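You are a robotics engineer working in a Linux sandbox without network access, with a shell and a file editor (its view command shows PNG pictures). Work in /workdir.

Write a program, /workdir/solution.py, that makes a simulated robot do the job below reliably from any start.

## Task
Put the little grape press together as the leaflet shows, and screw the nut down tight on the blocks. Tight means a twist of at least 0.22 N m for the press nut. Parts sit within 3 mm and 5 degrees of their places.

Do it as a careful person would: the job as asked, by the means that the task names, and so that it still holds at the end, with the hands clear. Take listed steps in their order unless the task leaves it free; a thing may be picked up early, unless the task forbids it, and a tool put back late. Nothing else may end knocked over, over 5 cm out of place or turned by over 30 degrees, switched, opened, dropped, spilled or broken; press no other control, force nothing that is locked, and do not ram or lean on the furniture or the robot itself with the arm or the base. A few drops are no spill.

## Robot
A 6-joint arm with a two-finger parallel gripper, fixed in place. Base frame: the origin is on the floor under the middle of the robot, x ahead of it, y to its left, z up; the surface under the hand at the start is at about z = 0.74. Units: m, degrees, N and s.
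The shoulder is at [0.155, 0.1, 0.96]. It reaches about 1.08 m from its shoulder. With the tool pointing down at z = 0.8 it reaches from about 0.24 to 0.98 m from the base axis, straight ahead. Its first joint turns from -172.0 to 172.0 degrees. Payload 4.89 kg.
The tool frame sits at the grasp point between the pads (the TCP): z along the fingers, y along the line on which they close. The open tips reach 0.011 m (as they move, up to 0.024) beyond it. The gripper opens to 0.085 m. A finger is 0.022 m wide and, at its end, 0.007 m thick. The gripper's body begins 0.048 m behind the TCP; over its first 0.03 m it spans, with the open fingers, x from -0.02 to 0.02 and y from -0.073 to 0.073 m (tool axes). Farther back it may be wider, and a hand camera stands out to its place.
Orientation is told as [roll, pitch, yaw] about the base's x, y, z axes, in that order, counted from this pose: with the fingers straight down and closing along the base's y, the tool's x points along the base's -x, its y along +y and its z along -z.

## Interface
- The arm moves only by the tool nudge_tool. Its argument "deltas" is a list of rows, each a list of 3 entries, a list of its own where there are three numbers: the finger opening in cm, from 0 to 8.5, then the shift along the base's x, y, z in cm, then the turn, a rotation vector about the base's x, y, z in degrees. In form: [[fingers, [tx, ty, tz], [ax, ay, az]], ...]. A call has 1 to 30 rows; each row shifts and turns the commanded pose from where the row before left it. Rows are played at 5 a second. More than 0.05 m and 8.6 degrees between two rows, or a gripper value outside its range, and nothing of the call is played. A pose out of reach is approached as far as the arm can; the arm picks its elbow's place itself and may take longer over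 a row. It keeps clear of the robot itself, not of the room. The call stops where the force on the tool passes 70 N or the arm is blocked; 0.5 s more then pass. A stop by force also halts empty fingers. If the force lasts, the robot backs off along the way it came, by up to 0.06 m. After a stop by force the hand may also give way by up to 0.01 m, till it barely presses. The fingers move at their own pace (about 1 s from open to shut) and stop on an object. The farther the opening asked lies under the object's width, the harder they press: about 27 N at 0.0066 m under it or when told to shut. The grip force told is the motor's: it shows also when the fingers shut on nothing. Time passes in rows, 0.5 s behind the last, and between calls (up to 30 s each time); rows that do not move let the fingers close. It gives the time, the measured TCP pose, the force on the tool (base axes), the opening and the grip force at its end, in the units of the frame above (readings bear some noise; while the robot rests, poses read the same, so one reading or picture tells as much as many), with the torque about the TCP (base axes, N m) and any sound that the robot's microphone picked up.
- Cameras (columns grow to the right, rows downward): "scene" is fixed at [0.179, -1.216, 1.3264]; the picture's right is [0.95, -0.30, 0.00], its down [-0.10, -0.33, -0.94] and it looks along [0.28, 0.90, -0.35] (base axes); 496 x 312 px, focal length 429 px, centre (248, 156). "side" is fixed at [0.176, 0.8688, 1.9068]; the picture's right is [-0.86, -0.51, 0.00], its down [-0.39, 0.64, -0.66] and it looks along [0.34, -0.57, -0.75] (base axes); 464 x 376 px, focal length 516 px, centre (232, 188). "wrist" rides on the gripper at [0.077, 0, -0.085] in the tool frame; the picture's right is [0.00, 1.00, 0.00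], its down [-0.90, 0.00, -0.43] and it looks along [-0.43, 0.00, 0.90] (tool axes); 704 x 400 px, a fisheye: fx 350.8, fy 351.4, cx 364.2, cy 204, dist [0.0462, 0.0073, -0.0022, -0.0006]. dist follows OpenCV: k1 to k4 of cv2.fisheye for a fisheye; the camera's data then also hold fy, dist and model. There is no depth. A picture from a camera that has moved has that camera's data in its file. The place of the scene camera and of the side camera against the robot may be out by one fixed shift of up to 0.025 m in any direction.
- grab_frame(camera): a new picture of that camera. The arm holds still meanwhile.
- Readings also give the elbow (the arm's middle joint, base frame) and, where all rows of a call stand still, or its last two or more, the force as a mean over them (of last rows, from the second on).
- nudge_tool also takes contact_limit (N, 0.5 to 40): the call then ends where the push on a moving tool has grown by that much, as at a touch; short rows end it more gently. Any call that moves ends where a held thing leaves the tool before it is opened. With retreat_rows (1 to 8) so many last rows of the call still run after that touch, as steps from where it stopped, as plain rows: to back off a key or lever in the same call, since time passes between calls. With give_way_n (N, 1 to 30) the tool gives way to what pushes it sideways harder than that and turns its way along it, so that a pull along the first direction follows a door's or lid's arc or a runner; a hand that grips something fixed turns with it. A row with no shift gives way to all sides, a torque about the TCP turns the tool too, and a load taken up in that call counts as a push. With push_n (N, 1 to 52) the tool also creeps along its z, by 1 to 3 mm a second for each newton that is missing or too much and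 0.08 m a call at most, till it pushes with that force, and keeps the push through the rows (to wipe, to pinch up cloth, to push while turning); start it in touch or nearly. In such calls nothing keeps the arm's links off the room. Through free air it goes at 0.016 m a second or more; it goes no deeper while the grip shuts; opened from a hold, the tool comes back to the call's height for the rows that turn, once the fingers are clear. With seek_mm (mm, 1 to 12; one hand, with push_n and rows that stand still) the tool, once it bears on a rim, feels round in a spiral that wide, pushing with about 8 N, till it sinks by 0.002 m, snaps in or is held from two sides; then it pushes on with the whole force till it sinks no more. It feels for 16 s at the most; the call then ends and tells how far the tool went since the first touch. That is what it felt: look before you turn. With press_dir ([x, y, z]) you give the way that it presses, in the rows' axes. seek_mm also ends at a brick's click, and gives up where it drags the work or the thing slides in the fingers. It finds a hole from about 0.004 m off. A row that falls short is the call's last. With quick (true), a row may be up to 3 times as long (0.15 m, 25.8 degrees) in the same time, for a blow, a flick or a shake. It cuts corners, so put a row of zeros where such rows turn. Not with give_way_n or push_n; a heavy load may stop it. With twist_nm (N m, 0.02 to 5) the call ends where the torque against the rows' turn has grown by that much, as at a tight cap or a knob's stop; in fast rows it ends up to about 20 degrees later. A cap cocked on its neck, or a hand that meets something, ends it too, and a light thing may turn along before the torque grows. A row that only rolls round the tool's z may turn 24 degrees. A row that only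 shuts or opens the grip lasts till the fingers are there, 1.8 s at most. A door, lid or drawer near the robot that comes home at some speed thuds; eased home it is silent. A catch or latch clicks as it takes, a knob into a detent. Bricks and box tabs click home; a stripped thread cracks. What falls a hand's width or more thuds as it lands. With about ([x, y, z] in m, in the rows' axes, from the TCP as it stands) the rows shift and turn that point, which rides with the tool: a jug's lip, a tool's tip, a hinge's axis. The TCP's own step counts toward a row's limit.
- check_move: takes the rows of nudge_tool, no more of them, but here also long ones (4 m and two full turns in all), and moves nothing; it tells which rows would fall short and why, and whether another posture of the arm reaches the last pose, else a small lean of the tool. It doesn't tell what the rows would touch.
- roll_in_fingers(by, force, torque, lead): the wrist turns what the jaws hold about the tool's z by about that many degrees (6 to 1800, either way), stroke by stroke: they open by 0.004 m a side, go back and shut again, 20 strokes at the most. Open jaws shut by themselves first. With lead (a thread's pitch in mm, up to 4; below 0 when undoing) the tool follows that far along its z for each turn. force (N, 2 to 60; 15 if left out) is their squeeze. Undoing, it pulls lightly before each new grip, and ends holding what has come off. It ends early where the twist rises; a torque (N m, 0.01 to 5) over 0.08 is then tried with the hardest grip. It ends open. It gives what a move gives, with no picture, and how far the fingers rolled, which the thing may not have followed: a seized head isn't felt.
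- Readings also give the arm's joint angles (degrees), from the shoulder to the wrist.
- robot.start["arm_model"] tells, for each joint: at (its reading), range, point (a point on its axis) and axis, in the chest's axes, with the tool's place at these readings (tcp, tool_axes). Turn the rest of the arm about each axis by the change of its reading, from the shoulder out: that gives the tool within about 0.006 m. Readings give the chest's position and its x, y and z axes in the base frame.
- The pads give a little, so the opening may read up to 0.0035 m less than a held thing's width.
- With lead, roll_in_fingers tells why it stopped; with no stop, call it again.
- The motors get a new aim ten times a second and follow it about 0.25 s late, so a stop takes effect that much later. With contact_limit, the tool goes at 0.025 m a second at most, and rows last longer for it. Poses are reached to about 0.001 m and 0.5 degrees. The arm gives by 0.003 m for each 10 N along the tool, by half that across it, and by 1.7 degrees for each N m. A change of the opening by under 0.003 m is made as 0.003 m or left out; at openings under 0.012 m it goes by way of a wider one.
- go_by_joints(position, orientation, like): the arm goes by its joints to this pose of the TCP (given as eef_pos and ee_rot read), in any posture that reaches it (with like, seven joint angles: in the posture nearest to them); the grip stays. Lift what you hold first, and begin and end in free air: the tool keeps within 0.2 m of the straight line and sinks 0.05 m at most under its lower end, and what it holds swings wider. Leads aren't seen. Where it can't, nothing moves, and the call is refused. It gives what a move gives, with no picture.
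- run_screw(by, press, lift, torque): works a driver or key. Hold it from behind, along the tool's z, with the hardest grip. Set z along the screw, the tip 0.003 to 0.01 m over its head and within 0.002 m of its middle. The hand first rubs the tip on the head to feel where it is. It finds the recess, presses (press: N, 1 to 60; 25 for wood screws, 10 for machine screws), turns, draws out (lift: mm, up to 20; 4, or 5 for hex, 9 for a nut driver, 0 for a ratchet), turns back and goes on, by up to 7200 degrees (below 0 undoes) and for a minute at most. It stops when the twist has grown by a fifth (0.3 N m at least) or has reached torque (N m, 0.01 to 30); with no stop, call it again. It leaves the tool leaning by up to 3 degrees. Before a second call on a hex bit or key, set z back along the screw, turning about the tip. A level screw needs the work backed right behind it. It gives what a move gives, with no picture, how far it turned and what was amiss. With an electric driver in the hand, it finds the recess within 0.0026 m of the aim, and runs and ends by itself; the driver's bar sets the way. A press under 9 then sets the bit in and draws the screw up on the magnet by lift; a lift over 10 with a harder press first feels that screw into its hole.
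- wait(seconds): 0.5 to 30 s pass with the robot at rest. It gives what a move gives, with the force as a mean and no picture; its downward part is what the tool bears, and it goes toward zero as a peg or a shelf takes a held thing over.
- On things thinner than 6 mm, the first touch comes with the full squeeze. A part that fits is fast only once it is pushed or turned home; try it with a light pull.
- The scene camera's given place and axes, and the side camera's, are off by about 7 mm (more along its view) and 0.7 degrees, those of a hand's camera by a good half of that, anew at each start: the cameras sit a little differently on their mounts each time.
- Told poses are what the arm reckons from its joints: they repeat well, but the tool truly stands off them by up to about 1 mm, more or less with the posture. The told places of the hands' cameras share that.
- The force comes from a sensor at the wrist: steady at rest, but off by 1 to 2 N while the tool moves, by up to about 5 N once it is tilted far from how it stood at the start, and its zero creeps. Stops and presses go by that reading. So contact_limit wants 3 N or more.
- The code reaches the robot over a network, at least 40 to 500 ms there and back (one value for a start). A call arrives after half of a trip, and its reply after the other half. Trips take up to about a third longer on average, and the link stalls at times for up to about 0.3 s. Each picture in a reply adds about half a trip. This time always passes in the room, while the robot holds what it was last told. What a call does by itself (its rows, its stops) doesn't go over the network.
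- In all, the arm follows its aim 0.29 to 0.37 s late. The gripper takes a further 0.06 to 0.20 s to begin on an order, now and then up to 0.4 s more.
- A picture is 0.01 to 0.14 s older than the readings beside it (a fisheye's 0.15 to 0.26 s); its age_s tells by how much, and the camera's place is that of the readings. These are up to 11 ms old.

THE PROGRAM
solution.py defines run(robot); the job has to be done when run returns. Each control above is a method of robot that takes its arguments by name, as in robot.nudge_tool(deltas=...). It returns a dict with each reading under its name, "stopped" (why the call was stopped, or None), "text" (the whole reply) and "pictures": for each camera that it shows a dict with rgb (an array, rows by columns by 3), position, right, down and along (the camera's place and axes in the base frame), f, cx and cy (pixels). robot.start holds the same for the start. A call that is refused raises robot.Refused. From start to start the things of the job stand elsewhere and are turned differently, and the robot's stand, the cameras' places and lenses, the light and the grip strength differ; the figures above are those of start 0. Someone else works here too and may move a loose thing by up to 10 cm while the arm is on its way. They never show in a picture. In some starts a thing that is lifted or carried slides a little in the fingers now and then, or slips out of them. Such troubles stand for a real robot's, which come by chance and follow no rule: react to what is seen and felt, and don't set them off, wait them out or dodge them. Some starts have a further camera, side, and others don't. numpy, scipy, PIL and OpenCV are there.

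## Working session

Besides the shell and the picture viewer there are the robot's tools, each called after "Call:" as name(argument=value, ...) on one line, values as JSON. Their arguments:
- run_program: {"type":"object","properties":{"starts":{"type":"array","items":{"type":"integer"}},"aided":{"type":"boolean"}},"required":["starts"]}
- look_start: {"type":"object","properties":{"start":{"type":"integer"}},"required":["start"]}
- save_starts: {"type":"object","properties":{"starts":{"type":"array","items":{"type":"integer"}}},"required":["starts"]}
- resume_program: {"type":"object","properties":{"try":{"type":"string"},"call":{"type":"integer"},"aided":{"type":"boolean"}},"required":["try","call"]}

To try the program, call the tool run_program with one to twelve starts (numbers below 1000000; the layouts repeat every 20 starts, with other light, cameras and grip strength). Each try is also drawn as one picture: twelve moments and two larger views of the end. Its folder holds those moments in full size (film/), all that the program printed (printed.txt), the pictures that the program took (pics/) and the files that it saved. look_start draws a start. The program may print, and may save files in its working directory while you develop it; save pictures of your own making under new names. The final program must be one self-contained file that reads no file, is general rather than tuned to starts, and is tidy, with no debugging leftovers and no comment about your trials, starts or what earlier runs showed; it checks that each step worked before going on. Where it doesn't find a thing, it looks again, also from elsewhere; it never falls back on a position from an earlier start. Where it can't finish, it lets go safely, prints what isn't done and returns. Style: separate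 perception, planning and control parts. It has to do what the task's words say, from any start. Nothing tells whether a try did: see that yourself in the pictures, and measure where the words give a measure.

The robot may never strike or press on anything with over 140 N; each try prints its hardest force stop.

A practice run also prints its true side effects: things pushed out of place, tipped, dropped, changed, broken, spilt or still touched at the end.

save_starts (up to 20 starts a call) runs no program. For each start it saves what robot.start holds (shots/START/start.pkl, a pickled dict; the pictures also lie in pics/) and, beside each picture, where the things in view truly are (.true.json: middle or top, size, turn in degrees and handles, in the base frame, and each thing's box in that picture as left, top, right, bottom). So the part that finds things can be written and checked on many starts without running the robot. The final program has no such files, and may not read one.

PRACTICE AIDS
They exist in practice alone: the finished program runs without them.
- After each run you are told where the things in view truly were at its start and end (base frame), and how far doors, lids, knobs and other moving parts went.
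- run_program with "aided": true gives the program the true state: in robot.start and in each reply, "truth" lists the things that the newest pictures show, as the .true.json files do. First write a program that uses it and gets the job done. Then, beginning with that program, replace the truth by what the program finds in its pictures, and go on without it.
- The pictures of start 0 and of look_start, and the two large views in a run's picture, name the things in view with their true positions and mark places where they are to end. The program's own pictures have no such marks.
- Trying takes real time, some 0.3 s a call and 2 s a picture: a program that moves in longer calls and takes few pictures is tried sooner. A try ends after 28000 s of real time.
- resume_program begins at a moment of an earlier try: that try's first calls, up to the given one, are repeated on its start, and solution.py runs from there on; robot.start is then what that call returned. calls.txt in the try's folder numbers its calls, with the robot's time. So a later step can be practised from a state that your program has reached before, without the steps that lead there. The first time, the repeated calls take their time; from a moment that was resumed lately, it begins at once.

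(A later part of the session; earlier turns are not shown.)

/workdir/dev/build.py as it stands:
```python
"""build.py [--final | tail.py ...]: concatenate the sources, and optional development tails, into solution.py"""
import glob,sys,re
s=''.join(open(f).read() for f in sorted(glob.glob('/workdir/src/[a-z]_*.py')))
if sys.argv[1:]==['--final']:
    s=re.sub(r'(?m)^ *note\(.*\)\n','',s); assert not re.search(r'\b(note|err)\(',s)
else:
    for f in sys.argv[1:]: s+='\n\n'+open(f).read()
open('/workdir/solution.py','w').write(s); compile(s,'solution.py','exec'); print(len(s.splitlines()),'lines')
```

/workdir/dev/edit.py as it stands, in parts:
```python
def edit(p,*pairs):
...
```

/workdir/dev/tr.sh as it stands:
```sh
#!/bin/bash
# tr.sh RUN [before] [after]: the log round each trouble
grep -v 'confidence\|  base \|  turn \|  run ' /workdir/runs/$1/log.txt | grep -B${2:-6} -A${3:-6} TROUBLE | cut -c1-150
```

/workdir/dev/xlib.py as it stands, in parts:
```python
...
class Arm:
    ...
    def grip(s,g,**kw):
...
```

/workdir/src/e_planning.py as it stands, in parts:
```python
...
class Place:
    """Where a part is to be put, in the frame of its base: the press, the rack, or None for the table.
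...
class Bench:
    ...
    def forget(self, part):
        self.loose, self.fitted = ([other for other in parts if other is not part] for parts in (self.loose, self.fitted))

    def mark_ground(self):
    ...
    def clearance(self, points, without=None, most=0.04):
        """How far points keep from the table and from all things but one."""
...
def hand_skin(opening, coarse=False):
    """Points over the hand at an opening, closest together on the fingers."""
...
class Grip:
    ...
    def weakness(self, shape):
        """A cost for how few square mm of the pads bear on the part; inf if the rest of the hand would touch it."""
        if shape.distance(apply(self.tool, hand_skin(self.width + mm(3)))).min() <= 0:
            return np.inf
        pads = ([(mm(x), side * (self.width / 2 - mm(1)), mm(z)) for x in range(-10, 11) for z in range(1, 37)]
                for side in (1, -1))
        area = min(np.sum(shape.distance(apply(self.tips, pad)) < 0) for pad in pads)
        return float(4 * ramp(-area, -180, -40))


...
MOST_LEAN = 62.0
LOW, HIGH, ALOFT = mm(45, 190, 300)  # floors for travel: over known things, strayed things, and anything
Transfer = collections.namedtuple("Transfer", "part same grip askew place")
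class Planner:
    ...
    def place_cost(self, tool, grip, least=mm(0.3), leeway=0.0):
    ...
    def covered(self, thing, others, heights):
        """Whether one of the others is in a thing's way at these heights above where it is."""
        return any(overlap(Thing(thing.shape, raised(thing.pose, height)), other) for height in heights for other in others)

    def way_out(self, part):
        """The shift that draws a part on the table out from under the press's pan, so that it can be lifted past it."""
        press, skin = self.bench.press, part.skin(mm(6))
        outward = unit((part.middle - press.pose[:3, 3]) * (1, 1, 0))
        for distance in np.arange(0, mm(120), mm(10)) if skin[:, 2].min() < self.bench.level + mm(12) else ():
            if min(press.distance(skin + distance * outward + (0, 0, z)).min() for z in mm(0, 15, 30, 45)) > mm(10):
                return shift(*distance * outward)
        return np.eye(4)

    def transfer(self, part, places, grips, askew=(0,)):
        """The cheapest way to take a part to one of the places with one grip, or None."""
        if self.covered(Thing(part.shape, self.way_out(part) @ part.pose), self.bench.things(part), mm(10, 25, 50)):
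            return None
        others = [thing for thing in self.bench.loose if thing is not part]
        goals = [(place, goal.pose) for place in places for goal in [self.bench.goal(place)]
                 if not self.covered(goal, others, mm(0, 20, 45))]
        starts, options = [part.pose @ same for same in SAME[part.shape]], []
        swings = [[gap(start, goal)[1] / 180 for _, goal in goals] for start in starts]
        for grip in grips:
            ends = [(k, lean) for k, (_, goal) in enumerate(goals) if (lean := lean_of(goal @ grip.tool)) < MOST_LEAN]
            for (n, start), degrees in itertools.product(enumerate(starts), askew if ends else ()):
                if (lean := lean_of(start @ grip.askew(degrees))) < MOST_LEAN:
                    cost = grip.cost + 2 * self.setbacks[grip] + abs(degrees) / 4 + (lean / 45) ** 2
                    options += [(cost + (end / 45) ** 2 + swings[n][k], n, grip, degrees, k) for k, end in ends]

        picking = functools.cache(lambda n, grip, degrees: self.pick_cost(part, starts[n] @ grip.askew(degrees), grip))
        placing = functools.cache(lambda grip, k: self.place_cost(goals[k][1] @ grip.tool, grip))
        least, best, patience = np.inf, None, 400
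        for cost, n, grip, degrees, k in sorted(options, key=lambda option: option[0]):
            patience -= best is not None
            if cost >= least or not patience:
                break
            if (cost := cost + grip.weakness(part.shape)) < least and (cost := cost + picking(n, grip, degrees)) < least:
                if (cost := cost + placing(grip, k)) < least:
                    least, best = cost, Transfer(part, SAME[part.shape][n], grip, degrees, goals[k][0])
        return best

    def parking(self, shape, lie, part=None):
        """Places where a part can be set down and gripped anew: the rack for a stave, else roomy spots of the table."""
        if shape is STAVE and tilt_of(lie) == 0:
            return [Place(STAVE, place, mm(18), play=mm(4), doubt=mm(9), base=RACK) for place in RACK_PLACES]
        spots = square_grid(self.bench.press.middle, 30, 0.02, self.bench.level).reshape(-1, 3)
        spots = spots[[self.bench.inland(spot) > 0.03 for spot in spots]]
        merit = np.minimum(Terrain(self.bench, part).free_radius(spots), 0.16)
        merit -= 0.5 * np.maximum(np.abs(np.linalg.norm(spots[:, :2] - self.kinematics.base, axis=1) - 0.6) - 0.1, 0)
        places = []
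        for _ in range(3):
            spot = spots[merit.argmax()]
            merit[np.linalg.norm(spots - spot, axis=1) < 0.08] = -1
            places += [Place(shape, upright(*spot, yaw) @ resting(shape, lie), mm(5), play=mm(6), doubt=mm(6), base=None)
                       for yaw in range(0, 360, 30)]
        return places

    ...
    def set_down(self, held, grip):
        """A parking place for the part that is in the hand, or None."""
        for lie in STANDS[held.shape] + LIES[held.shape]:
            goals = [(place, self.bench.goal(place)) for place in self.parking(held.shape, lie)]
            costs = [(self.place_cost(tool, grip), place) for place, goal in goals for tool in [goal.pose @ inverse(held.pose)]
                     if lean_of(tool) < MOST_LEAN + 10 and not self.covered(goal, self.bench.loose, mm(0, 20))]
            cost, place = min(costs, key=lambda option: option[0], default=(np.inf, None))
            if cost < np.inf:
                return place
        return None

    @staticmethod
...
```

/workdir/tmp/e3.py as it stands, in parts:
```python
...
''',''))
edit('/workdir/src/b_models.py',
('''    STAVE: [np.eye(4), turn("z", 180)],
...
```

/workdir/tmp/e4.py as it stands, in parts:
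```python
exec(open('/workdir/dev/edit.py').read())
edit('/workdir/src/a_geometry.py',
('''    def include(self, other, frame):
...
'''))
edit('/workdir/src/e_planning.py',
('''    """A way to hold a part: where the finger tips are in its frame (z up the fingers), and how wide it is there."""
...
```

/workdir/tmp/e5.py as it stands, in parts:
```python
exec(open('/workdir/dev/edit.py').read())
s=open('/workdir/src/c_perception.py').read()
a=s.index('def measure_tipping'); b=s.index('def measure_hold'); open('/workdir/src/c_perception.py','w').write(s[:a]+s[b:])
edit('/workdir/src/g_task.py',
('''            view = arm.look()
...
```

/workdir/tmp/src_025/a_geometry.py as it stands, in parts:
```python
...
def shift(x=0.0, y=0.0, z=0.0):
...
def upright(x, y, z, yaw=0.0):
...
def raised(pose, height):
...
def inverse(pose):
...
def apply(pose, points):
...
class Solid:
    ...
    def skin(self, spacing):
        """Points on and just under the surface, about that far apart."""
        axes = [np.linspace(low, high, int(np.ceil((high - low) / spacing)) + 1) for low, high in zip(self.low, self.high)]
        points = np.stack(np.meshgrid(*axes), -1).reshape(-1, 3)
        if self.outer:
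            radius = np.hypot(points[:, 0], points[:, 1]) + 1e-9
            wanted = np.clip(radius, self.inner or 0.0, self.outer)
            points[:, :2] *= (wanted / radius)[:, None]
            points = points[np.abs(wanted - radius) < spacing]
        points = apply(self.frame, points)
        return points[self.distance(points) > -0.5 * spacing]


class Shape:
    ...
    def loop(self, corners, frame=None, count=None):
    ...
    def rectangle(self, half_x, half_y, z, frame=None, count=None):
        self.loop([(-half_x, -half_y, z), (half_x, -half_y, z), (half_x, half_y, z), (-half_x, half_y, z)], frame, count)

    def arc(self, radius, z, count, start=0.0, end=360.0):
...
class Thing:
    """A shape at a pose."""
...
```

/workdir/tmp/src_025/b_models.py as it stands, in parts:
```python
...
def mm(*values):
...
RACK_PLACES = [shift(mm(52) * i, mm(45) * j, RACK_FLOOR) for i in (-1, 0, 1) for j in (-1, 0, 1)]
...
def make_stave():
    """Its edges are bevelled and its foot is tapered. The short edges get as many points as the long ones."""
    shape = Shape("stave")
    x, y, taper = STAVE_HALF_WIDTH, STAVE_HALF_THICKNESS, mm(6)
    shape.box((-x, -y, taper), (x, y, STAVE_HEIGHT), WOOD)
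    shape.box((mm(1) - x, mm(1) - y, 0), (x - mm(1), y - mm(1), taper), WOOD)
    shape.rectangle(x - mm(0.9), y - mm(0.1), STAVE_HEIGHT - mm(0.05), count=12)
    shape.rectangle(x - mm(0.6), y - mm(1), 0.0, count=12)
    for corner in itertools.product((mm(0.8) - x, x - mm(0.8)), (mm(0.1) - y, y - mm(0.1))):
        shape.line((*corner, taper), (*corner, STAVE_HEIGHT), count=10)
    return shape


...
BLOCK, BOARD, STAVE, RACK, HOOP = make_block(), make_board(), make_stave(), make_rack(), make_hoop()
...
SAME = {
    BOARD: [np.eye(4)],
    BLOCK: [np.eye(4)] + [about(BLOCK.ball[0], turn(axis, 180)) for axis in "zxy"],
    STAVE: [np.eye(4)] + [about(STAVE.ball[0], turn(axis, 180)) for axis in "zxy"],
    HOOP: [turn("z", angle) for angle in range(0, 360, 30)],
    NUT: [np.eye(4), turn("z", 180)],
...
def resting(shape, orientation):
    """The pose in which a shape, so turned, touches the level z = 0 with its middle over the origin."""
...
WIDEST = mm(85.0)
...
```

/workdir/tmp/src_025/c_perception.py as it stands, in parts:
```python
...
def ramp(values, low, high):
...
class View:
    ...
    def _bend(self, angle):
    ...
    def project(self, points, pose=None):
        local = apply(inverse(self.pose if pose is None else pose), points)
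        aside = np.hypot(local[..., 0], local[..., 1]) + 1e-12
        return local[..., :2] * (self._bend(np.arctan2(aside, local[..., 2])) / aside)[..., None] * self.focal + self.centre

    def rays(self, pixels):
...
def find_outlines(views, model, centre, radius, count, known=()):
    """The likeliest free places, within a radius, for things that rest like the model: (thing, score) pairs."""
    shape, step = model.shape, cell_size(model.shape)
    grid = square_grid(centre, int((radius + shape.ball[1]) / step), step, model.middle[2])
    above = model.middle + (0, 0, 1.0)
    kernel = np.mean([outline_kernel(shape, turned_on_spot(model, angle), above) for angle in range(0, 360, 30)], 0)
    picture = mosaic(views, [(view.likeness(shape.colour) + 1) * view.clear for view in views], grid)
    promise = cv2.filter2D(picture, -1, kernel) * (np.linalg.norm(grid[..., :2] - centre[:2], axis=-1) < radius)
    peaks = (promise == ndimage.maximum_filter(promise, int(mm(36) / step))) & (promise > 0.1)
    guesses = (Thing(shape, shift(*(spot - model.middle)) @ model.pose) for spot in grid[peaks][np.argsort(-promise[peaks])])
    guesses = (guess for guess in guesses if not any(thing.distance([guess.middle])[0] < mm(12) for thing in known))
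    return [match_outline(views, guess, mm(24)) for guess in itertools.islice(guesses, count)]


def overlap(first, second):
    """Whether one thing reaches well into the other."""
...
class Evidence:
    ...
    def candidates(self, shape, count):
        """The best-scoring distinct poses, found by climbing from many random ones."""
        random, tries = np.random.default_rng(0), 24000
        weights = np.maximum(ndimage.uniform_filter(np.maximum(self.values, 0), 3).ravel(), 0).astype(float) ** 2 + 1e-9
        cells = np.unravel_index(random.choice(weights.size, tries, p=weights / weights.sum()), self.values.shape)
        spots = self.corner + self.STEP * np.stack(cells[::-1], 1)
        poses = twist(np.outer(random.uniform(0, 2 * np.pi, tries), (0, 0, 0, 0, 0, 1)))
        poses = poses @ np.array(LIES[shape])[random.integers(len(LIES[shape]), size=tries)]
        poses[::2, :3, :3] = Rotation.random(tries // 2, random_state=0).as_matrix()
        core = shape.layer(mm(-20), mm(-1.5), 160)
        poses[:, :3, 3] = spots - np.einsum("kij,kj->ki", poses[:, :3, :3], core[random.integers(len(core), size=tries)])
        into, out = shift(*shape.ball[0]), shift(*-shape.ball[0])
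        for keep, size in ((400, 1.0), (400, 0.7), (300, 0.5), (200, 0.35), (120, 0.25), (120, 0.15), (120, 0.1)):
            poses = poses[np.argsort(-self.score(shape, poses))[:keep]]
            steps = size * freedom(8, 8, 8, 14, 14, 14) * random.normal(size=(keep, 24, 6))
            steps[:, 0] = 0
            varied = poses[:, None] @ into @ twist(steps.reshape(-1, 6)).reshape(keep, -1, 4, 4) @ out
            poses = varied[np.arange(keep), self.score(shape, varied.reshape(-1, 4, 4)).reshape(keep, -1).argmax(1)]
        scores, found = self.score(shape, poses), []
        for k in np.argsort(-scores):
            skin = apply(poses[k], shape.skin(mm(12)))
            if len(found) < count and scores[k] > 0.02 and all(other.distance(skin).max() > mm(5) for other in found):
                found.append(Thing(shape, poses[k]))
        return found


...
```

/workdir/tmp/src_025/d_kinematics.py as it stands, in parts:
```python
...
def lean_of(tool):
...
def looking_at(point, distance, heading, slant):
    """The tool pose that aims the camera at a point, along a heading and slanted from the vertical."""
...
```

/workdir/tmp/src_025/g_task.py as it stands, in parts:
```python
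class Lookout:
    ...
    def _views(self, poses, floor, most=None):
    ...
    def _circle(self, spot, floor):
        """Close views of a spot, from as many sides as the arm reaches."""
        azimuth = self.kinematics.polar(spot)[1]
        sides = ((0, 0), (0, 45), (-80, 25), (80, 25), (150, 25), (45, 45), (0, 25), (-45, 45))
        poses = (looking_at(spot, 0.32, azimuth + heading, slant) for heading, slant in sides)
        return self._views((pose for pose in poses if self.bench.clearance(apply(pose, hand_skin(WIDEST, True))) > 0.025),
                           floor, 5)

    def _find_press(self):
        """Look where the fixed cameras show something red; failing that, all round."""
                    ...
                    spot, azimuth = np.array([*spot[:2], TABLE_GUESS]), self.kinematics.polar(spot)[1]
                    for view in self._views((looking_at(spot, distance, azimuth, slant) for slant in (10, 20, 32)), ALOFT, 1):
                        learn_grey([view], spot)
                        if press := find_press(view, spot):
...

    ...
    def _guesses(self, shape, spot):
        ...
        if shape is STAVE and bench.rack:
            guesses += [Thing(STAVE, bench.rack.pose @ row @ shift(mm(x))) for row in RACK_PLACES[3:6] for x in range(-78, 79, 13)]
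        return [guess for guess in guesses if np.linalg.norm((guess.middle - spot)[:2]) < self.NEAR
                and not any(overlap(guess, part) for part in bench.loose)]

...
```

```bash
cd /workdir && python3 - <<'E'
import sys; sys.path.insert(0,'dev')
from edit import edit
edit('src/e_planning.py',
('''        return float(4 * ramp(-area, -180, -40))
''','''        return float(4 * ramp(-area, -180, -40)) if area > 30 else np.inf
'''),
('''"""A cost for how few square mm of the pads bear on the part; inf if the rest of the hand would touch it."""''',
 '''"""A cost for how few square mm of the pads bear on the part; inf if too few, or if the hand is in the way."""'''),
('''            if (cost := cost + grip.weakness(part.shape)) < least and (cost := cost + picking(n, grip, degrees)) < least:
                if (cost := cost + placing(grip, k)) < least:
                    least, best = cost, Transfer(part, SAME[part.shape][n], grip, degrees, goals[k][0])
''','''            cost += grip.weakness(part.shape)
            cost += picking(n, grip, degrees) if cost < least else 0.0
            cost += placing(grip, k) if cost < least else 0.0
            if cost < least:
                least, best = cost, Transfer(part, SAME[part.shape][n], grip, degrees, goals[k][0])
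'''),
('''        self.loose, self.fitted = ([other for other in parts if other is not part] for parts in (self.loose, self.fitted))
''','''        self.loose = [other for other in self.loose if other is not part]
        self.fitted = [other for other in self.fitted if other is not part]
'''),
('''        return any(overlap(Thing(thing.shape, raised(thing.pose, height)), other) for height in heights for other in others)
''','''        lifted = [Thing(thing.shape, raised(thing.pose, height)) for height in heights]
        return any(overlap(one, other) for one in lifted for other in others)
'''),
('''        """The shift that draws a part on the table out from under the press's pan, so that it can be lifted past it."""''',
 '''        """The shift that draws a part on the table out from under the press's pan, so that it can be lifted."""'''),
('''        """Places where a part can be set down and gripped anew: the rack for a stave, else roomy spots of the table."""''',
 '''        """Where a part can be set down to be gripped anew: the rack for a stave, else roomy spots of the table."""'''),
('''            places += [Place(shape, upright(*spot, yaw) @ resting(shape, lie), mm(5), play=mm(6), doubt=mm(6), base=None)
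                       for yaw in range(0, 360, 30)]
''','''            poses = (upright(*spot, yaw) @ resting(shape, lie) for yaw in range(0, 360, 30))
            places += [Place(shape, pose, mm(5), play=mm(6), doubt=mm(6), base=None) for pose in poses]
'''),
('''            goals = [(place, self.bench.goal(place)) for place in self.parking(held.shape, lie)]
            costs = [(self.place_cost(tool, grip), place) for place, goal in goals for tool in [goal.pose @ inverse(held.pose)]
                     if lean_of(tool) < MOST_LEAN + 10 and not self.covered(goal, self.bench.loose, mm(0, 20))]
            cost, place = min(costs, key=lambda option: option[0], default=(np.inf, None))
            if cost < np.inf:
                return place
        return None
''','''            costs = {}
            for place in self.parking(held.shape, lie):
                goal = self.bench.goal(place)
                tool = goal.pose @ inverse(held.pose)
                if lean_of(tool) < MOST_LEAN + 10 and not self.covered(goal, self.bench.loose, mm(0, 20)):
                    costs[place] = self.place_cost(tool, grip)
            if min(costs.values(), default=np.inf) < np.inf:
                return min(costs, key=costs.get)
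        return None
'''))
edit('src/a_geometry.py',
('''        axes = [np.linspace(low, high, int(np.ceil((high - low) / spacing)) + 1) for low, high in zip(self.low, self.high)]
''','''        counts = np.ceil((self.high - self.low) / spacing).astype(int) + 1
        axes = map(np.linspace, self.low, self.high, counts)
'''),
('''        self.loop([(-half_x, -half_y, z), (half_x, -half_y, z), (half_x, half_y, z), (-half_x, half_y, z)], frame, count)
''','''        self.loop([(x * half_x, y * half_y, z) for x, y in ((-1, -1), (1, -1), (1, 1), (-1, 1))], frame, count)
'''))
edit('src/b_models.py',
('''"""Its edges are bevelled and its foot is tapered. The short edges get as many points as the long ones."""''',
 '''"""Its edges are bevelled, and its foot is drawn in to stand clear in a slot. Short edges get many points."""'''))
edit('src/c_perception.py',
('''        return local[..., :2] * (self._bend(np.arctan2(aside, local[..., 2])) / aside)[..., None] * self.focal + self.centre
''','''        scale = self._bend(np.arctan2(aside, local[..., 2])) / aside
        return local[..., :2] * scale[..., None] * self.focal + self.centre
'''),
('''    guesses = (Thing(shape, shift(*(spot - model.middle)) @ model.pose) for spot in grid[peaks][np.argsort(-promise[peaks])])
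''','''    spots = grid[peaks][np.argsort(-promise[peaks])]
    guesses = (Thing(shape, shift(*(spot - model.middle)) @ model.pose) for spot in spots)
'''),
('''        poses[:, :3, 3] = spots - np.einsum("kij,kj->ki", poses[:, :3, :3], core[random.integers(len(core), size=tries)])
''','''        anchors = core[random.integers(len(core), size=tries)]
        poses[:, :3, 3] = spots - np.einsum("kij,kj->ki", poses[:, :3, :3], anchors)
'''))
edit('src/g_task.py',
('''        return self._views((pose for pose in poses if self.bench.clearance(apply(pose, hand_skin(WIDEST, True))) > 0.025),
                           floor, 5)
''','''        hand = hand_skin(WIDEST, coarse=True)
        return self._views((pose for pose in poses if self.bench.clearance(apply(pose, hand)) > 0.025), floor, 5)
'''),
('''                    for view in self._views((looking_at(spot, distance, azimuth, slant) for slant in (10, 20, 32)), ALOFT, 1):
''','''                    poses = [looking_at(spot, distance, azimuth, slant) for slant in (10, 20, 32)]
                    for view in self._views(poses, ALOFT, 1):
'''),
('''            guesses += [Thing(STAVE, bench.rack.pose @ row @ shift(mm(x))) for row in RACK_PLACES[3:6] for x in range(-78, 79, 13)]
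''','''            guesses += [Thing(STAVE, bench.rack.pose @ row @ shift(mm(x)))
                        for row in RACK_PLACES[3:6] for x in range(-78, 79, 13)]
'''))
E
awk 'length>120 && !/note\(/{print FILENAME": "FNR": "length}' src/*.py; python3 dev/o_plan.py 0 1 4 5 6 10 12 17 18
```

```text
0
  half board press 0 [-20.0 28.0 24.0 | -23.5 -0.0 178.5] r0.33 lean 15 15 True [45, 76, 80, 80, 81, 110, 130] 1.1 0.1
  half board press 0 [20.0 28.0 24.0 | 0.0 15.0 0.0] r0.63 lean 15 15 True [45, 49, 52, 53, 55, 108, 189] 1.1 0.2
  block press 0 [-20.0 0.0 16.0 | -23.5 -0.0 178.5] r0.73 lean 15 15 True [45, 45, 77, 103, 158, 189, 189] 0.7 0.1
  block press 0 [20.0 0.0 16.0 | 0.0 15.0 0.0] r0.58 lean 15 15 True [45, 45, 59, 77, 81, 97, 136] 0.2 0.1
  block press 0 [20.0 0.0 16.0 | 0.0 15.0 0.0] r0.44 lean 15 15 True [45, 46, 48, 77, 100, 128, 142] 0.1 0.1
  block press 0 [20.0 0.0 16.0 | 23.5 0.0 178.5] r0.81 lean 15 15 True [45, 46, 48, 49, 62, 78] 0.5 0.1
  stave press 0 [17.0 0.0 84.0 | 0.0 0.0 0.0] r0.55 lean 0 0 True [124, 90, 90, 90, 90, 90] 1.2 0.1
  stave press 0 [-17.0 0.0 84.0 | 0.0 0.0 180.0] r0.51 lean 0 0 True [124, 90, 90, 90, 90, 90, 90] 1.1 0.1
  stave press 0 [14.0 0.0 84.0 | 0.0 0.0 0.0] r0.46 lean 0 0 True [124, 90, 90, 90, 90, 90, 90] 0.9 0.1
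  stave press 0 [-14.0 0.0 84.0 | 0.0 0.0 180.0] r0.57 lean 0 0 True [45, 45, 45, 45, 45, 77, 90] 1.1 0.1
  stave press 0 [-1.0 0.0 80.0 | 0.0 0.0 180.0] r0.53 lean 0 0 True [92, 124, 106, 90, 90, 90, 90] 0.4 0.1
  stave press 0 [1.0 0.0 80.0 | 0.0 0.0 0.0] r0.49 lean 0 0 True [45, 45, 45, 45, 45, 45, 77] 0.4 0.1
  stave press 0 [-6.0 0.0 80.0 | 0.0 0.0 180.0] r0.59 lean 0 0 True [45, 45, 45, 45, 77, 141] 0.4 0.1
  stave press 0 [1.0 0.0 80.0 | 0.0 0.0 180.0] r0.56 lean 0 0 True [45, 45, 45, 45, 45, 77, 137] 0.6 0.1
  stave press 0 [1.0 0.0 80.0 | 0.0 0.0 0.0] r0.52 lean 0 0 True [45, 45, 45, 45, 45, 77, 81] 0.2 0.1
  hoop press 0 [0.0 70.3 11.5 | 0.0 0.0 0.0] r0.75 lean 0 0 True [45, 45, 85, 151, 161, 189, 170] 7.2 0.1
  nut press 0 [0.0 0.0 13.0 | 0.0 0.0 0.0] r0.72 lean 0 0 True [45, 58, 146, 172, 189, 189, 194] 0.3 0.1
True
1
True
4
  nut None 0 [1.8 0.0 14.2 | 0.0 -15.0 0.0] r0.92 lean 15 15 True [45, 45, 45, 45, 45, 45, 45] 0.9 0.1
True
5
True
6
  nut None 0 [-1.6 0.8 14.2 | 20.3 -4.5 153.8] r0.92 lean 15 15 True [45, 45, 45, 45, 45, 45, 45] 1.1 0.1
True
10
True
12
True
17
True
18
True
```

```bash
cd /workdir && python3 dev/build.py dev/t_log.py && df -h /workdir | tail -1 && du -sh runs
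```

```text
2248 lines
/dev/vda        252G  5.9G   76G   8% /
4.3G	runs
```

Call:
run_program(starts=[21,22,23,24,25,26,27], aided=true)

```text
start 21: the program ran to its end; ended at 1068 s after 441 calls; force stops 0; side effects: none; picture: runs/026_start21/film.png
truly, at the start (base frame, m): grape press middle [0.485, 0.05, 0.827], turned 179.0 degrees; half board middle [0.723, -0.038, 0.758], turned -1.0 degrees; half board middle [0.484, -0.162, 0.758], turned -95.0 degrees; notched block middle [0.467, -0.29, 0.759], turned 76.0 degrees; notched block middle [0.74, 0.035, 0.759], turned -17.0 degrees; notched block middle [0.692, -0.349, 0.759], turned 152.0 degrees; notched block middle [0.602, -0.427, 0.759], turned -155.0 degrees; oak stave middle [0.43, 0.341, 0.798], turned -80.0 degrees; oak stave middle [0.439, 0.29, 0.798], turned -80.0 degrees; oak stave middle [0.448, 0.239, 0.798], turned -80.0 degrees; oak stave middle [0.474, 0.349, 0.798], turned -80.0 degrees; oak stave middle [0.483, 0.298, 0.798], turned -80.0 degrees; oak stave middle [0.492, 0.247, 0.798], turned -80.0 degrees; oak stave middle [0.519, 0.357, 0.798], turned -80.0 degrees; oak stave middle [0.528, 0.306, 0.798], turned -80.0 degrees; oak stave middle [0.537, 0.255, 0.798], turned -80.0 degrees
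truly, at the end (base frame, m): grape press middle [0.485, 0.05, 0.827], turned 179.0 degrees; half board middle [0.483, 0.006, 0.803], turned 179.0 degrees; half board middle [0.485, 0.069, 0.803], turned -1.0 degrees; notched block middle [0.512, 0.037, 0.834], turned 89.0 degrees; notched block middle [0.456, 0.038, 0.834], turned -91.0 degrees; notched block middle [0.485, 0.065, 0.866], turned 179.0 degrees; notched block middle [0.483, 0.009, 0.866], turned 179.0 degrees; oak stave middle [0.507, 0.098, 0.835], turned -21.0 degrees; oak stave middle [0.442, -0.013, 0.835], turned -41.0 degrees; oak stave middle [0.541, 0.068, 0.835], turned -61.0 degrees; oak stave middle [0.463, 0.099, 0.835], turned -160.0 degrees; oak stave middle [0.548, 0.025, 0.835], turned -101.0 degrees; oak stave middle [0.429, 0.07, 0.835], turned -121.0 degrees; oak stave middle [0.484, -0.028, 0.835], turned 179.0 degrees; oak stave middle [0.42, 0.026, 0.835], turned -81.0 degrees; oak stave middle [0.525, -0.014, 0.835], turned -141.0 degrees
The press is together and its nut is tight.

start 22: the program ran to its end; ended at 1238 s after 447 calls; force stops 0; side effects: none; picture: runs/026_start22/film.png
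truly, at the start (base frame, m): grape press middle [0.473, -0.606, 0.827], turned -137.0 degrees; half board middle [0.2, -0.644, 0.758], turned -121.0 degrees; half board middle [0.097, -0.944, 0.758], turned 141.0 degrees; notched block middle [0.201, -0.753, 0.759], turned 58.0 degrees; notched block middle [0.394, -0.839, 0.759], turned 5.0 degrees; notched block middle [0.366, -0.448, 0.759], turned 152.0 degrees; notched block middle [0.05, -0.731, 0.759], turned 28.0 degrees; oak stave middle [0.598, -0.264, 0.798], turned -146.0 degrees; oak stave middle [0.555, -0.293, 0.798], turned -146.0 degrees; oak stave middle [0.512, -0.322, 0.798], turned -146.0 degrees; oak stave middle [0.623, -0.301, 0.798], turned -146.0 degrees; oak stave middle [0.58, -0.33, 0.798], turned -146.0 degrees; oak stave middle [0.537, -0.36, 0.798], turned -146.0 degrees; oak stave middle [0.648, -0.338, 0.798], turned -146.0 degrees; oak stave middle [0.605, -0.368, 0.798], turned -146.0 degrees; oak stave middle [0.562, -0.397, 0.798], turned -146.0 degrees
truly, at the end (base frame, m): grape press middle [0.473, -0.606, 0.827], turned -137.0 degrees; half board middle [0.502, -0.64, 0.803], turned -138.0 degrees; half board middle [0.46, -0.592, 0.803], turned 42.0 degrees; notched block middle [0.462, -0.595, 0.866], turned 42.0 degrees; notched block middle [0.461, -0.635, 0.834], turned 132.0 degrees; notched block middle [0.502, -0.597, 0.834], turned 132.0 degrees; notched block middle [0.499, -0.637, 0.866], turned 42.0 degrees; oak stave middle [0.525, -0.663, 0.835], turned -138.0 degrees; oak stave middle [0.456, -0.556, 0.835], turned -157.0 degrees; oak stave middle [0.485, -0.68, 0.835], turned -177.0 degrees; oak stave middle [0.424, -0.586, 0.835], turned -117.0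 degrees; oak stave middle [0.536, -0.581, 0.835], turned 123.0 degrees; oak stave middle [0.418, -0.63, 0.835], turned -77.0 degrees; oak stave middle [0.442, -0.667, 0.835], turned 142.0 degrees; oak stave middle [0.545, -0.625, 0.835], turned -97.0 degrees; oak stave middle [0.501, -0.554, 0.835], turned -17.0 degrees
The press is together and its nut is tight.

start 23: the program ran to its end; ended at 1377 s after 490 calls; force stops 0; side effects: none; picture: runs/026_start23/film.png
truly, at the start (base frame, m): grape press middle [0.729, 0.006, 0.827], turned 4.0 degrees; half board middle [0.526, -0.214, 0.758], turned -173.0 degrees; half board middle [0.5, -0.43, 0.758], turned -35.0 degrees; notched block middle [0.457, -0.023, 0.759], turned 106.0 degrees; notched block middle [0.485, -0.319, 0.759], turned 18.0 degrees; notched block middle [0.817, -0.26, 0.759], turned -125.0 degrees; notched block middle [0.625, -0.396, 0.759], turned -74.0 degrees; oak stave middle [0.462, 0.286, 0.798], turned -93.0 degrees; oak stave middle [0.46, 0.234, 0.798], turned -93.0 degrees; oak stave middle [0.457, 0.182, 0.798], turned -93.0 degrees; oak stave middle [0.507, 0.284, 0.798], turned -93.0 degrees; oak stave middle [0.505, 0.232, 0.798], turned -93.0 degrees; oak stave middle [0.502, 0.18, 0.798], turned -93.0 degrees; oak stave middle [0.552, 0.281, 0.798], turned -93.0 degrees; oak stave middle [0.549, 0.229, 0.798], turned -93.0 degrees; oak stave middle [0.547, 0.177, 0.798], turned -93.0 degrees
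truly, at the end (base frame, m): grape press middle [0.729, 0.006, 0.827], turned 4.0 degrees; half board middle [0.73, -0.012, 0.803], turned -176.0 degrees; half board middle [0.726, 0.05, 0.803], turned 4.0 degrees; notched block middle [0.7, 0.017, 0.834], turned 93.0 degrees; notched block middle [0.756, 0.021, 0.834], turned 93.0 degrees; notched block middle [0.729, -0.009, 0.866], turned -176.0 degrees; notched block middle [0.727, 0.047, 0.866], turned 4.0 degrees; oak stave middle [0.754, -0.04, 0.835], turned -156.0 degrees; oak stave middle [0.791, 0.035, 0.835], turned -76.0 degrees; oak stave middle [0.767, 0.072, 0.835], turned -36.0 degrees; oak stave middle [0.71, -0.043, 0.835], turned 164.0 degrees; oak stave middle [0.684, 0.067, 0.835], turned 44.0 degrees; oak stave middle [0.786, -0.01, 0.835], turned -116.0 degrees; oak stave middle [0.664, 0.027, 0.835], turned -96.0 degrees; oak stave middle [0.572, 0.114, 0.745], turned -81.0 degrees; oak stave middle [0.674, -0.017, 0.835], turned 124.0 degrees
Trouble: the block slipped out of the fingers.
Trouble: the block slipped out of the fingers.
Trouble: the stave slipped out of the fingers.
Trouble: no stave can be taken to its place.
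Trouble: no stave can be taken to its place.
Trouble: no stave can be taken to its place.
Trouble: no stave can be taken to its place.
Trouble: no stave can be taken to its place.
Trouble: no stave can be taken to its place.
Trouble: no stave can be taken to its place.
Trouble: no stave can be taken to its place.
Trouble: no stave can be taken to its place.
Trouble: no stave can be taken to its place.
Trouble: no stave can be taken to its place.
Trouble: no stave can be taken to its place.
Trouble: no stave can be taken to its place.
Trouble: no stave can be taken to its place.
Not done: 1 x stave not fitted; 1 x hoop not fitted; 1 x nut not fitted; the nut is not screwed tight.

start 24: the program ran to its end; ended at 1047 s after 443 calls; force stops 0; side effects: none; picture: runs/026_start24/film.png
truly, at the start (base frame, m): grape press middle [0.433, -0.626, 0.827], turned 39.0 degrees; half board middle [0.177, -0.588, 0.758], turned 116.0 degrees; half board middle [0.032, -0.795, 0.758], turned -67.0 degrees; notched block middle [0.243, -0.72, 0.759], turned 140.0 degrees; notched block middle [0.057, -0.671, 0.759], turned 47.0 degrees; notched block middle [0.096, -0.717, 0.759], turned 25.0 degrees; notched block middle [0.105, -0.986, 0.759], turned 41.0 degrees; oak stave middle [0.539, -0.331, 0.798], turned -122.0 degrees; oak stave middle [0.511, -0.375, 0.798], turned -122.0 degrees; oak stave middle [0.483, -0.418, 0.798], turned -122.0 degrees; oak stave middle [0.577, -0.355, 0.798], turned -122.0 degrees; oak stave middle [0.549, -0.399, 0.798], turned -122.0 degrees; oak stave middle [0.521, -0.443, 0.798], turned -122.0 degrees; oak stave middle [0.615, -0.379, 0.798], turned -122.0 degrees; oak stave middle [0.587, -0.423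, 0.798], turned -122.0 degrees; oak stave middle [0.559, -0.467, 0.798], turned -122.0 degrees
truly, at the end (base frame, m): grape press middle [0.433, -0.626, 0.827], turned 39.0 degrees; half board middle [0.405, -0.591, 0.803], turned 39.0 degrees; half board middle [0.444, -0.641, 0.803], turned -141.0 degrees; notched block middle [0.447, -0.598, 0.834], turned 129.0 degrees; notched block middle [0.407, -0.594, 0.866], turned 38.0 degrees; notched block middle [0.403, -0.633, 0.834], turned -52.0 degrees; notched block middle [0.442, -0.638, 0.866], turned 38.0 degrees; oak stave middle [0.384, -0.566, 0.835], turned -141.0 degrees; oak stave middle [0.467, -0.566, 0.835], turned -41.0 degrees; oak stave middle [0.361, -0.603, 0.835], turned -101.0 degrees; oak stave middle [0.48, -0.65, 0.835], turned -121.0 degrees; oak stave middle [0.368, -0.647, 0.835], turned -61.0 degrees; oak stave middle [0.489, -0.605, 0.835], turned 99.0 degrees; oak stave middle [0.446, -0.677, 0.835], turned -161.0 degrees; oak stave middle [0.426, -0.551, 0.835], turned 179.0 degrees; oak stave middle [0.401, -0.676, 0.835], turned 159.0 degrees
The press is together and its nut is tight.

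start 25: the program ran to its end; ended at 1068 s after 447 calls; force stops 0; side effects: none; picture: runs/026_start25/film.png
truly, at the start (base frame, m): grape press middle [0.558, 0.422, 0.827], turned -63.0 degrees; half board middle [0.668, 0.195, 0.758], turned -177.0 degrees; half board middle [0.744, 0.048, 0.758], turned 98.0 degrees; notched block middle [0.812, 0.139, 0.759], turned 1.0 degrees; notched block middle [0.769, 0.478, 0.759], turned -54.0 degrees; notched block middle [0.744, 0.339, 0.759], turned 30.0 degrees; notched block middle [0.993, 0.293, 0.759], turned -147.0 degrees; oak stave middle [0.283, 0.613, 0.798], turned -63.0 degrees; oak stave middle [0.307, 0.567, 0.798], turned -63.0 degrees; oak stave middle [0.331, 0.52, 0.798], turned -63.0 degrees; oak stave middle [0.323, 0.633, 0.798], turned -63.0 degrees; oak stave middle [0.347, 0.587, 0.798], turned -63.0 degrees; oak stave middle [0.371, 0.541, 0.798], turned -63.0 degrees; oak stave middle [0.363, 0.654, 0.798], turned -63.0 degrees; oak stave middle [0.387, 0.608, 0.798], turned -63.0 degrees; oak stave middle [0.411, 0.562, 0.798], turned -63.0 degrees
truly, at the end (base frame, m): grape press middle [0.558, 0.422, 0.827], turned -63.0 degrees; half board middle [0.543, 0.413, 0.803], turned 117.0 degrees; half board middle [0.598, 0.441, 0.803], turned -64.0 degrees; notched block middle [0.545, 0.416, 0.866], turned -64.0 degrees; notched block middle [0.558, 0.452, 0.834], turned 26.0 degrees; notched block middle [0.583, 0.402, 0.834], turned 25.0 degrees; notched block middle [0.595, 0.439, 0.866], turned -63.0 degrees; oak stave middle [0.627, 0.458, 0.835], turned -63.0 degrees; oak stave middle [0.608, 0.377, 0.835], turned -143.0 degrees; oak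 stave middle [0.595, 0.487, 0.835], turned -23.0 degrees; oak stave middle [0.525, 0.381, 0.835], turned -43.0 degrees; oak stave middle [0.551, 0.49, 0.835], turned -163.0 degrees; oak stave middle [0.567, 0.363, 0.835], turned -3.0 degrees; oak stave middle [0.505, 0.42, 0.835], turned -83.0 degrees; oak stave middle [0.633, 0.414, 0.835], turned -102.0 degrees; oak stave middle [0.515, 0.463, 0.835], turned 57.0 degrees
The press is together and its nut is tight.

start 26: the program ran to its end; ended at 1082 s after 443 calls; force stops 0; side effects: none; picture: runs/026_start26/film.png
truly, at the start (base frame, m): grape press middle [0.801, -0.075, 0.827], turned 94.0 degrees; half board middle [0.598, -0.085, 0.758], turned -35.0 degrees; half board middle [0.732, -0.294, 0.758], turned 16.0 degrees; notched block middle [0.583, -0.429, 0.759], turned -85.0 degrees; notched block middle [0.574, -0.316, 0.759], turned 117.0 degrees; notched block middle [0.679, -0.428, 0.759], turned -88.0 degrees; notched block middle [0.859, -0.273, 0.759], turned 36.0 degrees; oak stave middle [0.635, 0.246, 0.798], turned -90.0 degrees; oak stave middle [0.635, 0.194, 0.798], turned -90.0 degrees; oak stave middle [0.635, 0.142, 0.798], turned -90.0 degrees; oak stave middle [0.68, 0.246, 0.798], turned -90.0 degrees; oak stave middle [0.68, 0.194, 0.798], turned -90.0 degrees; oak stave middle [0.68, 0.142, 0.798], turned -90.0 degrees; oak stave middle [0.725, 0.245, 0.798], turned -90.0 degrees; oak stave middle [0.725, 0.193, 0.798], turned -90.0 degrees; oak stave middle [0.725, 0.142, 0.798], turned -90.0 degrees
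truly, at the end (base frame, m): grape press middle [0.801, -0.075, 0.827], turned 94.0 degrees; half board middle [0.819, -0.074, 0.803], turned -86.0 degrees; half board middle [0.757, -0.077, 0.803], turned 93.0 degrees; notched block middle [0.816, -0.074, 0.866], turned -86.0 degrees; notched block middle [0.79, -0.104, 0.834], turned -176.0 degrees; notched block middle [0.76, -0.078, 0.866], turned -87.0 degrees; notched block middle [0.787, -0.048, 0.834], turned -176.0 degrees; oak stave middle [0.723, -0.08, 0.835], turned -86.0 degrees; oak stave middle [0.772, -0.012, 0.835], turned -166.0 degrees; oak stave middle [0.74, -0.12, 0.835], turned -46.0 degrees; oak stave middle [0.847, -0.049, 0.835], turned -66.0 degrees; oak stave middle [0.781, -0.141, 0.835], turned 174.0 degrees; oak stave middle [0.816, -0.017, 0.835], turned 154.0 degrees; oak stave middle [0.85, -0.093, 0.835], turned -106.0 degrees; oak stave middle [0.735, -0.037, 0.835], turned -126.0 degrees; oak stave middle [0.824, -0.13, 0.835], turned -146.0 degrees
The press is together and its nut is tight.

start 27: the program ran to its end; ended at 1181 s after 427 calls; force stops 0; side effects: none; picture: runs/026_start27/film.png
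truly, at the start (base frame, m): grape press middle [0.73, -0.037, 0.827], turned -90.0 degrees; half board middle [0.594, -0.34, 0.758], turned -5.0 degrees; half board middle [0.576, -0.465, 0.758], turned -111.0 degrees; notched block middle [0.827, -0.217, 0.759], turned -28.0 degrees; notched block middle [0.93, -0.08, 0.759], turned -122.0 degrees; notched block middle [0.751, -0.497, 0.759], turned -91.0 degrees; notched block middle [0.608, -0.216, 0.759], turned -62.0 degrees; oak stave middle [0.638, 0.274, 0.798], turned -127.0 degrees; oak stave middle [0.606, 0.233, 0.798], turned -127.0 degrees; oak stave middle [0.575, 0.191, 0.798], turned -127.0 degrees; oak stave middle [0.674, 0.247, 0.798], turned -127.0 degrees; oak stave middle [0.642, 0.205, 0.798], turned -127.0 degrees; oak stave middle [0.611, 0.164, 0.798], turned -127.0 degrees; oak stave middle [0.709, 0.219, 0.798], turned -127.0 degrees; oak stave middle [0.678, 0.178, 0.798], turned -127.0 degrees; oak stave middle [0.646, 0.137, 0.798], turned -127.0 degrees
truly, at the end (base frame, m): grape press middle [0.73, -0.037, 0.827], turned -90.0 degrees; half board middle [0.774, -0.037, 0.803], turned -91.0 degrees; half board middle [0.712, -0.036, 0.803], turned 90.0 degrees; notched block middle [0.743, -0.008, 0.834], turned -1.0 degrees; notched block middle [0.743, -0.065, 0.834], turned -1.0 degrees; notched block middle [0.771, -0.038, 0.866], turned -91.0 degrees; notched block middle [0.715, -0.037, 0.866], turned -91.0 degrees; oak stave middle [0.808, -0.037, 0.835], turned -91.0 degrees; oak stave middle [0.681, -0.058, 0.835], turned -71.0 degrees; oak stave middle [0.753, -0.101, 0.835], turned -171.0 degrees; oak stave middle [0.682, -0.014, 0.835], turned -111.0 degrees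; oak stave middle [0.755, 0.027, 0.835], turned 169.0 degrees; oak stave middle [0.793, 0.005, 0.835], turned 129.0 degrees; oak stave middle [0.792, -0.078, 0.835], turned -130.0 degrees; oak stave middle [0.71, -0.093, 0.835], turned -31.0 degrees; oak stave middle [0.711, 0.02, 0.835], turned -151.0 degrees
The press is together and its nut is tight.
```

```bash
cd /workdir && bash dev/tr.sh 026_start23 5 8 | sed -n 30,90p; python3 dev/sum.py 026_start2{1,2,4,5,6,7}; python3 dev/o_final.py 026_start2{1,2,4,5,6,7}
```

```text
--
225   shut 0.01 38 [-0.1 -0.9 0.9 | 0.2 -0.0 0.9]
228   hold 0.69 [-1.9 -0.0 13.9 | -0.0 -5.1 -0.0]
230   hold 0.707 [-1.9 0.0 13.9 | -0.0 -5.2 0.0]
231   touch [-0.0 -0.5 18.1 | -0.1 0.1 0.0] [-0.4, 0.0, 0.6]
232 !! nudge_tool stopped in row 3: the held thing left the tool; the commande ['heard: thud']
232 TROUBLE the stave slipped out of the fingers [0.685, 0.07, 0.853]
244     refind press 0.865 [-0.0 -0.1 -0.3 | 0.0 0.0 0.0]
244     refind rack 0.919 [0.0 0.2 -0.5 | 0.0 0.0 0.0]
244     locate stave 0.809 [522.4 106.4 743.5 | 65.0 75.6 75.6]
244     check block 0.809 [0.2 -0.1 0.4 | 0.0 0.0 0.3]
244     check block 0.796 [1.1 -0.1 0.4 | 0.0 0.0 0.6]
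244 plan stave press 0 [17.0 0.0 84.0 | 0.0 0.0 0.0] [-41.8 49.8 45.0 | 0.0 0.0 40.0]
247   confirm stave 0.655 [-0.9 0.5 0.0 | 0.0 0.0 -0.0]
249   confirm stave 0.721 [0.2 0.3 0.0 | 0.0 0.0 -0.2]
--
323   shut 0.01 37.9 [-0.5 0.4 -0.8 | -0.0 -0.1 0.3]
327   hold 0.793 [-0.1 -0.0 5.9 | -0.0 0.3 -0.0]
329   hold 0.727 [-0.1 -0.0 6.0 | -0.0 0.3 -0.0]
330   touch [-0.4 -0.4 -0.8 | -0.2 0.1 0.0] [-0.7, -0.2, 0.4]
333   left 0.697 [0.8 -0.6 -0.2 | 0.0 0.0 -0.6]
333 TROUBLE no stave can be taken to its place [0.572, 0.114, 0.743]
345     refind press 0.768 [0.8 0.8 -0.6 | 0.0 0.0 -0.2]
345     refind rack 0.972 [0.6 -0.3 0.0 | 0.0 0.0 -0.1]
345     locate stave 0.881 [522.5 106.1 744.6 | 64.2 77.4 74.6]
345     check block 0.839 [0.0 0.1 0.2 | 0.0 0.0 0.1]
345 TROUBLE no stave can be taken to its place [0.572, 0.114, 0.744]
357     refind press 0.757 [0.2 -0.1 -0.1 | 0.0 0.0 0.0]
357     refind rack 0.975 [-0.2 -0.1 -0.1 | 0.0 0.0 0.0]
357     locate stave 0.832 [522.6 106.3 743.7 | 64.7 76.0 76.0]
357     check block 0.827 [-0.3 0.1 0.2 | 0.0 0.0 0.0]
357 TROUBLE no stave can be taken to its place [0.572, 0.114, 0.744]
369     refind press 0.766 [-0.1 -0.1 -0.2 | 0.0 0.0 -0.0]
369     refind rack 0.973 [-0.0 0.1 -0.2 | 0.0 0.0 -0.0]
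369     locate stave 0.782 [522.6 106.4 743.9 | 64.7 75.9 75.9]
369     check block 0.842 [-0.0 -0.0 0.1 | 0.0 0.0 0.0]
369 TROUBLE no stave can be taken to its place [0.572, 0.114, 0.744]
381     refind press 0.762 [0.2 0.0 -0.1 | 0.0 0.0 -0.0]
381     refind rack 0.973 [0.2 -0.1 -0.0 | 0.0 0.0 0.0]
381     locate stave 0.842 [522.6 106.5 744.4 | 64.0 77.2 74.0]
381     check block 0.827 [0.1 0.1 0.0 | 0.0 0.0 0.0]
381 TROUBLE no stave can be taken to its place [0.572, 0.114, 0.744]
393     refind press 0.794 [-0.2 0.1 0.1 | 0.0 0.0 -0.1]
393     refind rack 0.968 [0.0 0.0 0.2 | 0.0 0.0 0.0]
393     locate stave 0.813 [522.6 106.3 744.2 | 64.6 76.1 76.1]
393     check block 0.827 [-0.2 -0.1 -0.1 | 0.0 0.0 0.1]
393 TROUBLE no stave can be taken to its place [0.572, 0.114, 0.744]
405     refind press 0.76 [0.1 -0.0 0.0 | 0.0 0.0 0.0]
405     refind rack 0.964 [0.0 -0.0 -0.0 | 0.0 0.0 0.0]
405     locate stave 0.82 [522.8 106.0 744.0 | 64.2 77.3 75.2]
405     check block 0.817 [0.0 0.0 0.1 | 0.0 0.0 0.0]
405 TROUBLE no stave can be taken to its place [0.572, 0.114, 0.743]
417     refind press 0.752 [-0.0 -0.0 0.0 | 0.0 0.0 0.1]
417     refind rack 0.974 [-0.1 0.0 -0.1 | 0.0 0.0 -0.0]
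417     locate stave 0.808 [522.8 106.3 743.5 | 64.7 76.0 76.0]
417     check block 0.814 [0.1 -0.1 -0.1 | 0.0 0.0 -0.2]
417 TROUBLE no stave can be taken to its place [0.572, 0.114, 0.744]
429     refind press 0.749 [-0.2 -0.0 0.2 | 0.0 0.0 -0.0]
429     refind rack 0.969 [-0.2 -0.0 0.5 | 0.0 0.0 0.0]
429     locate stave 0.808 [522.6 106.1 744.3 | 64.6 76.2 76.2]
429     check block 0.788 [-0.0 -0.0 0.1 | 0.0 0.0 0.0]
026_start21 cal 0.94@35 confirm 0.65@169 hold 0.64@121 base 0.68@288 left 0.53@153 refind 0.63@440 nut 0.79@403 | seek79 | Nm 0.55 cpu 84.5 rss 420
026_start22 cal 0.94@31 confirm 0.51@178 hold 0.62@69 base 0.75@294 left 0.62@174 refind 0.74@258 nut 0.78@366 | seek58 | Nm 0.58 cpu 82.7 rss 399
026_start24 cal 0.93@31 confirm 0.56@150 hold 0.66@199 base 0.63@292 left 0.54@175 refind 0.71@442 nut 0.77@355 |  | Nm 0.68 cpu 83.1 rss 401
026_start25 cal 0.93@35 confirm 0.50@208 hold 0.31@138 base 0.83@256 left 0.53@218 refind 0.62@446 nut 0.76@303 | seek119 seek140 | Nm 0.62 cpu 81.6 rss 418
026_start26 cal 0.95@35 confirm 0.54@124 hold 0.53@220 base 0.83@300 left 0.59@210 refind 0.69@264 nut 0.78@318 | seek61 | Nm 0.52 cpu 83.5 rss 423
026_start27 cal 0.95@35 confirm 0.54@223 hold 0.62@231 base 0.77@282 left 0.56@179 refind 0.68@426 nut 0.76@415 |  | Nm 0.53 cpu 81.6 rss 423
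026_start21 board 1.3/0°/0 | block 0.6/0° 1.0/0° 0.4/0° 1.0/0° | stave 0.9/1°/0
026_start22 board 1.4/1°/0 | block 0.4/1° 0.4/1° 0.2/1° 1.4/1° | stave 1.2/1°/0
026_start24 board 1.2/0°/0 | block 0.5/0° 0.2/1° 0.3/1° 0.6/1° | stave 0.9/0°/0
026_start25 board 1.6/1°/0 | block 0.8/1° 1.6/1° 1.4/2° 2.0/0° | stave 1.1/1°/0
026_start26 board 0.8/1°/0 | block 0.7/0° 0.8/0° 0.8/1° 1.4/0° | stave 1.0/0°/0
026_start27 board 0.3/1°/0 | block 0.6/0° 0.7/0° 1.1/0° 0.9/0° | stave 1.0/1°/0
```

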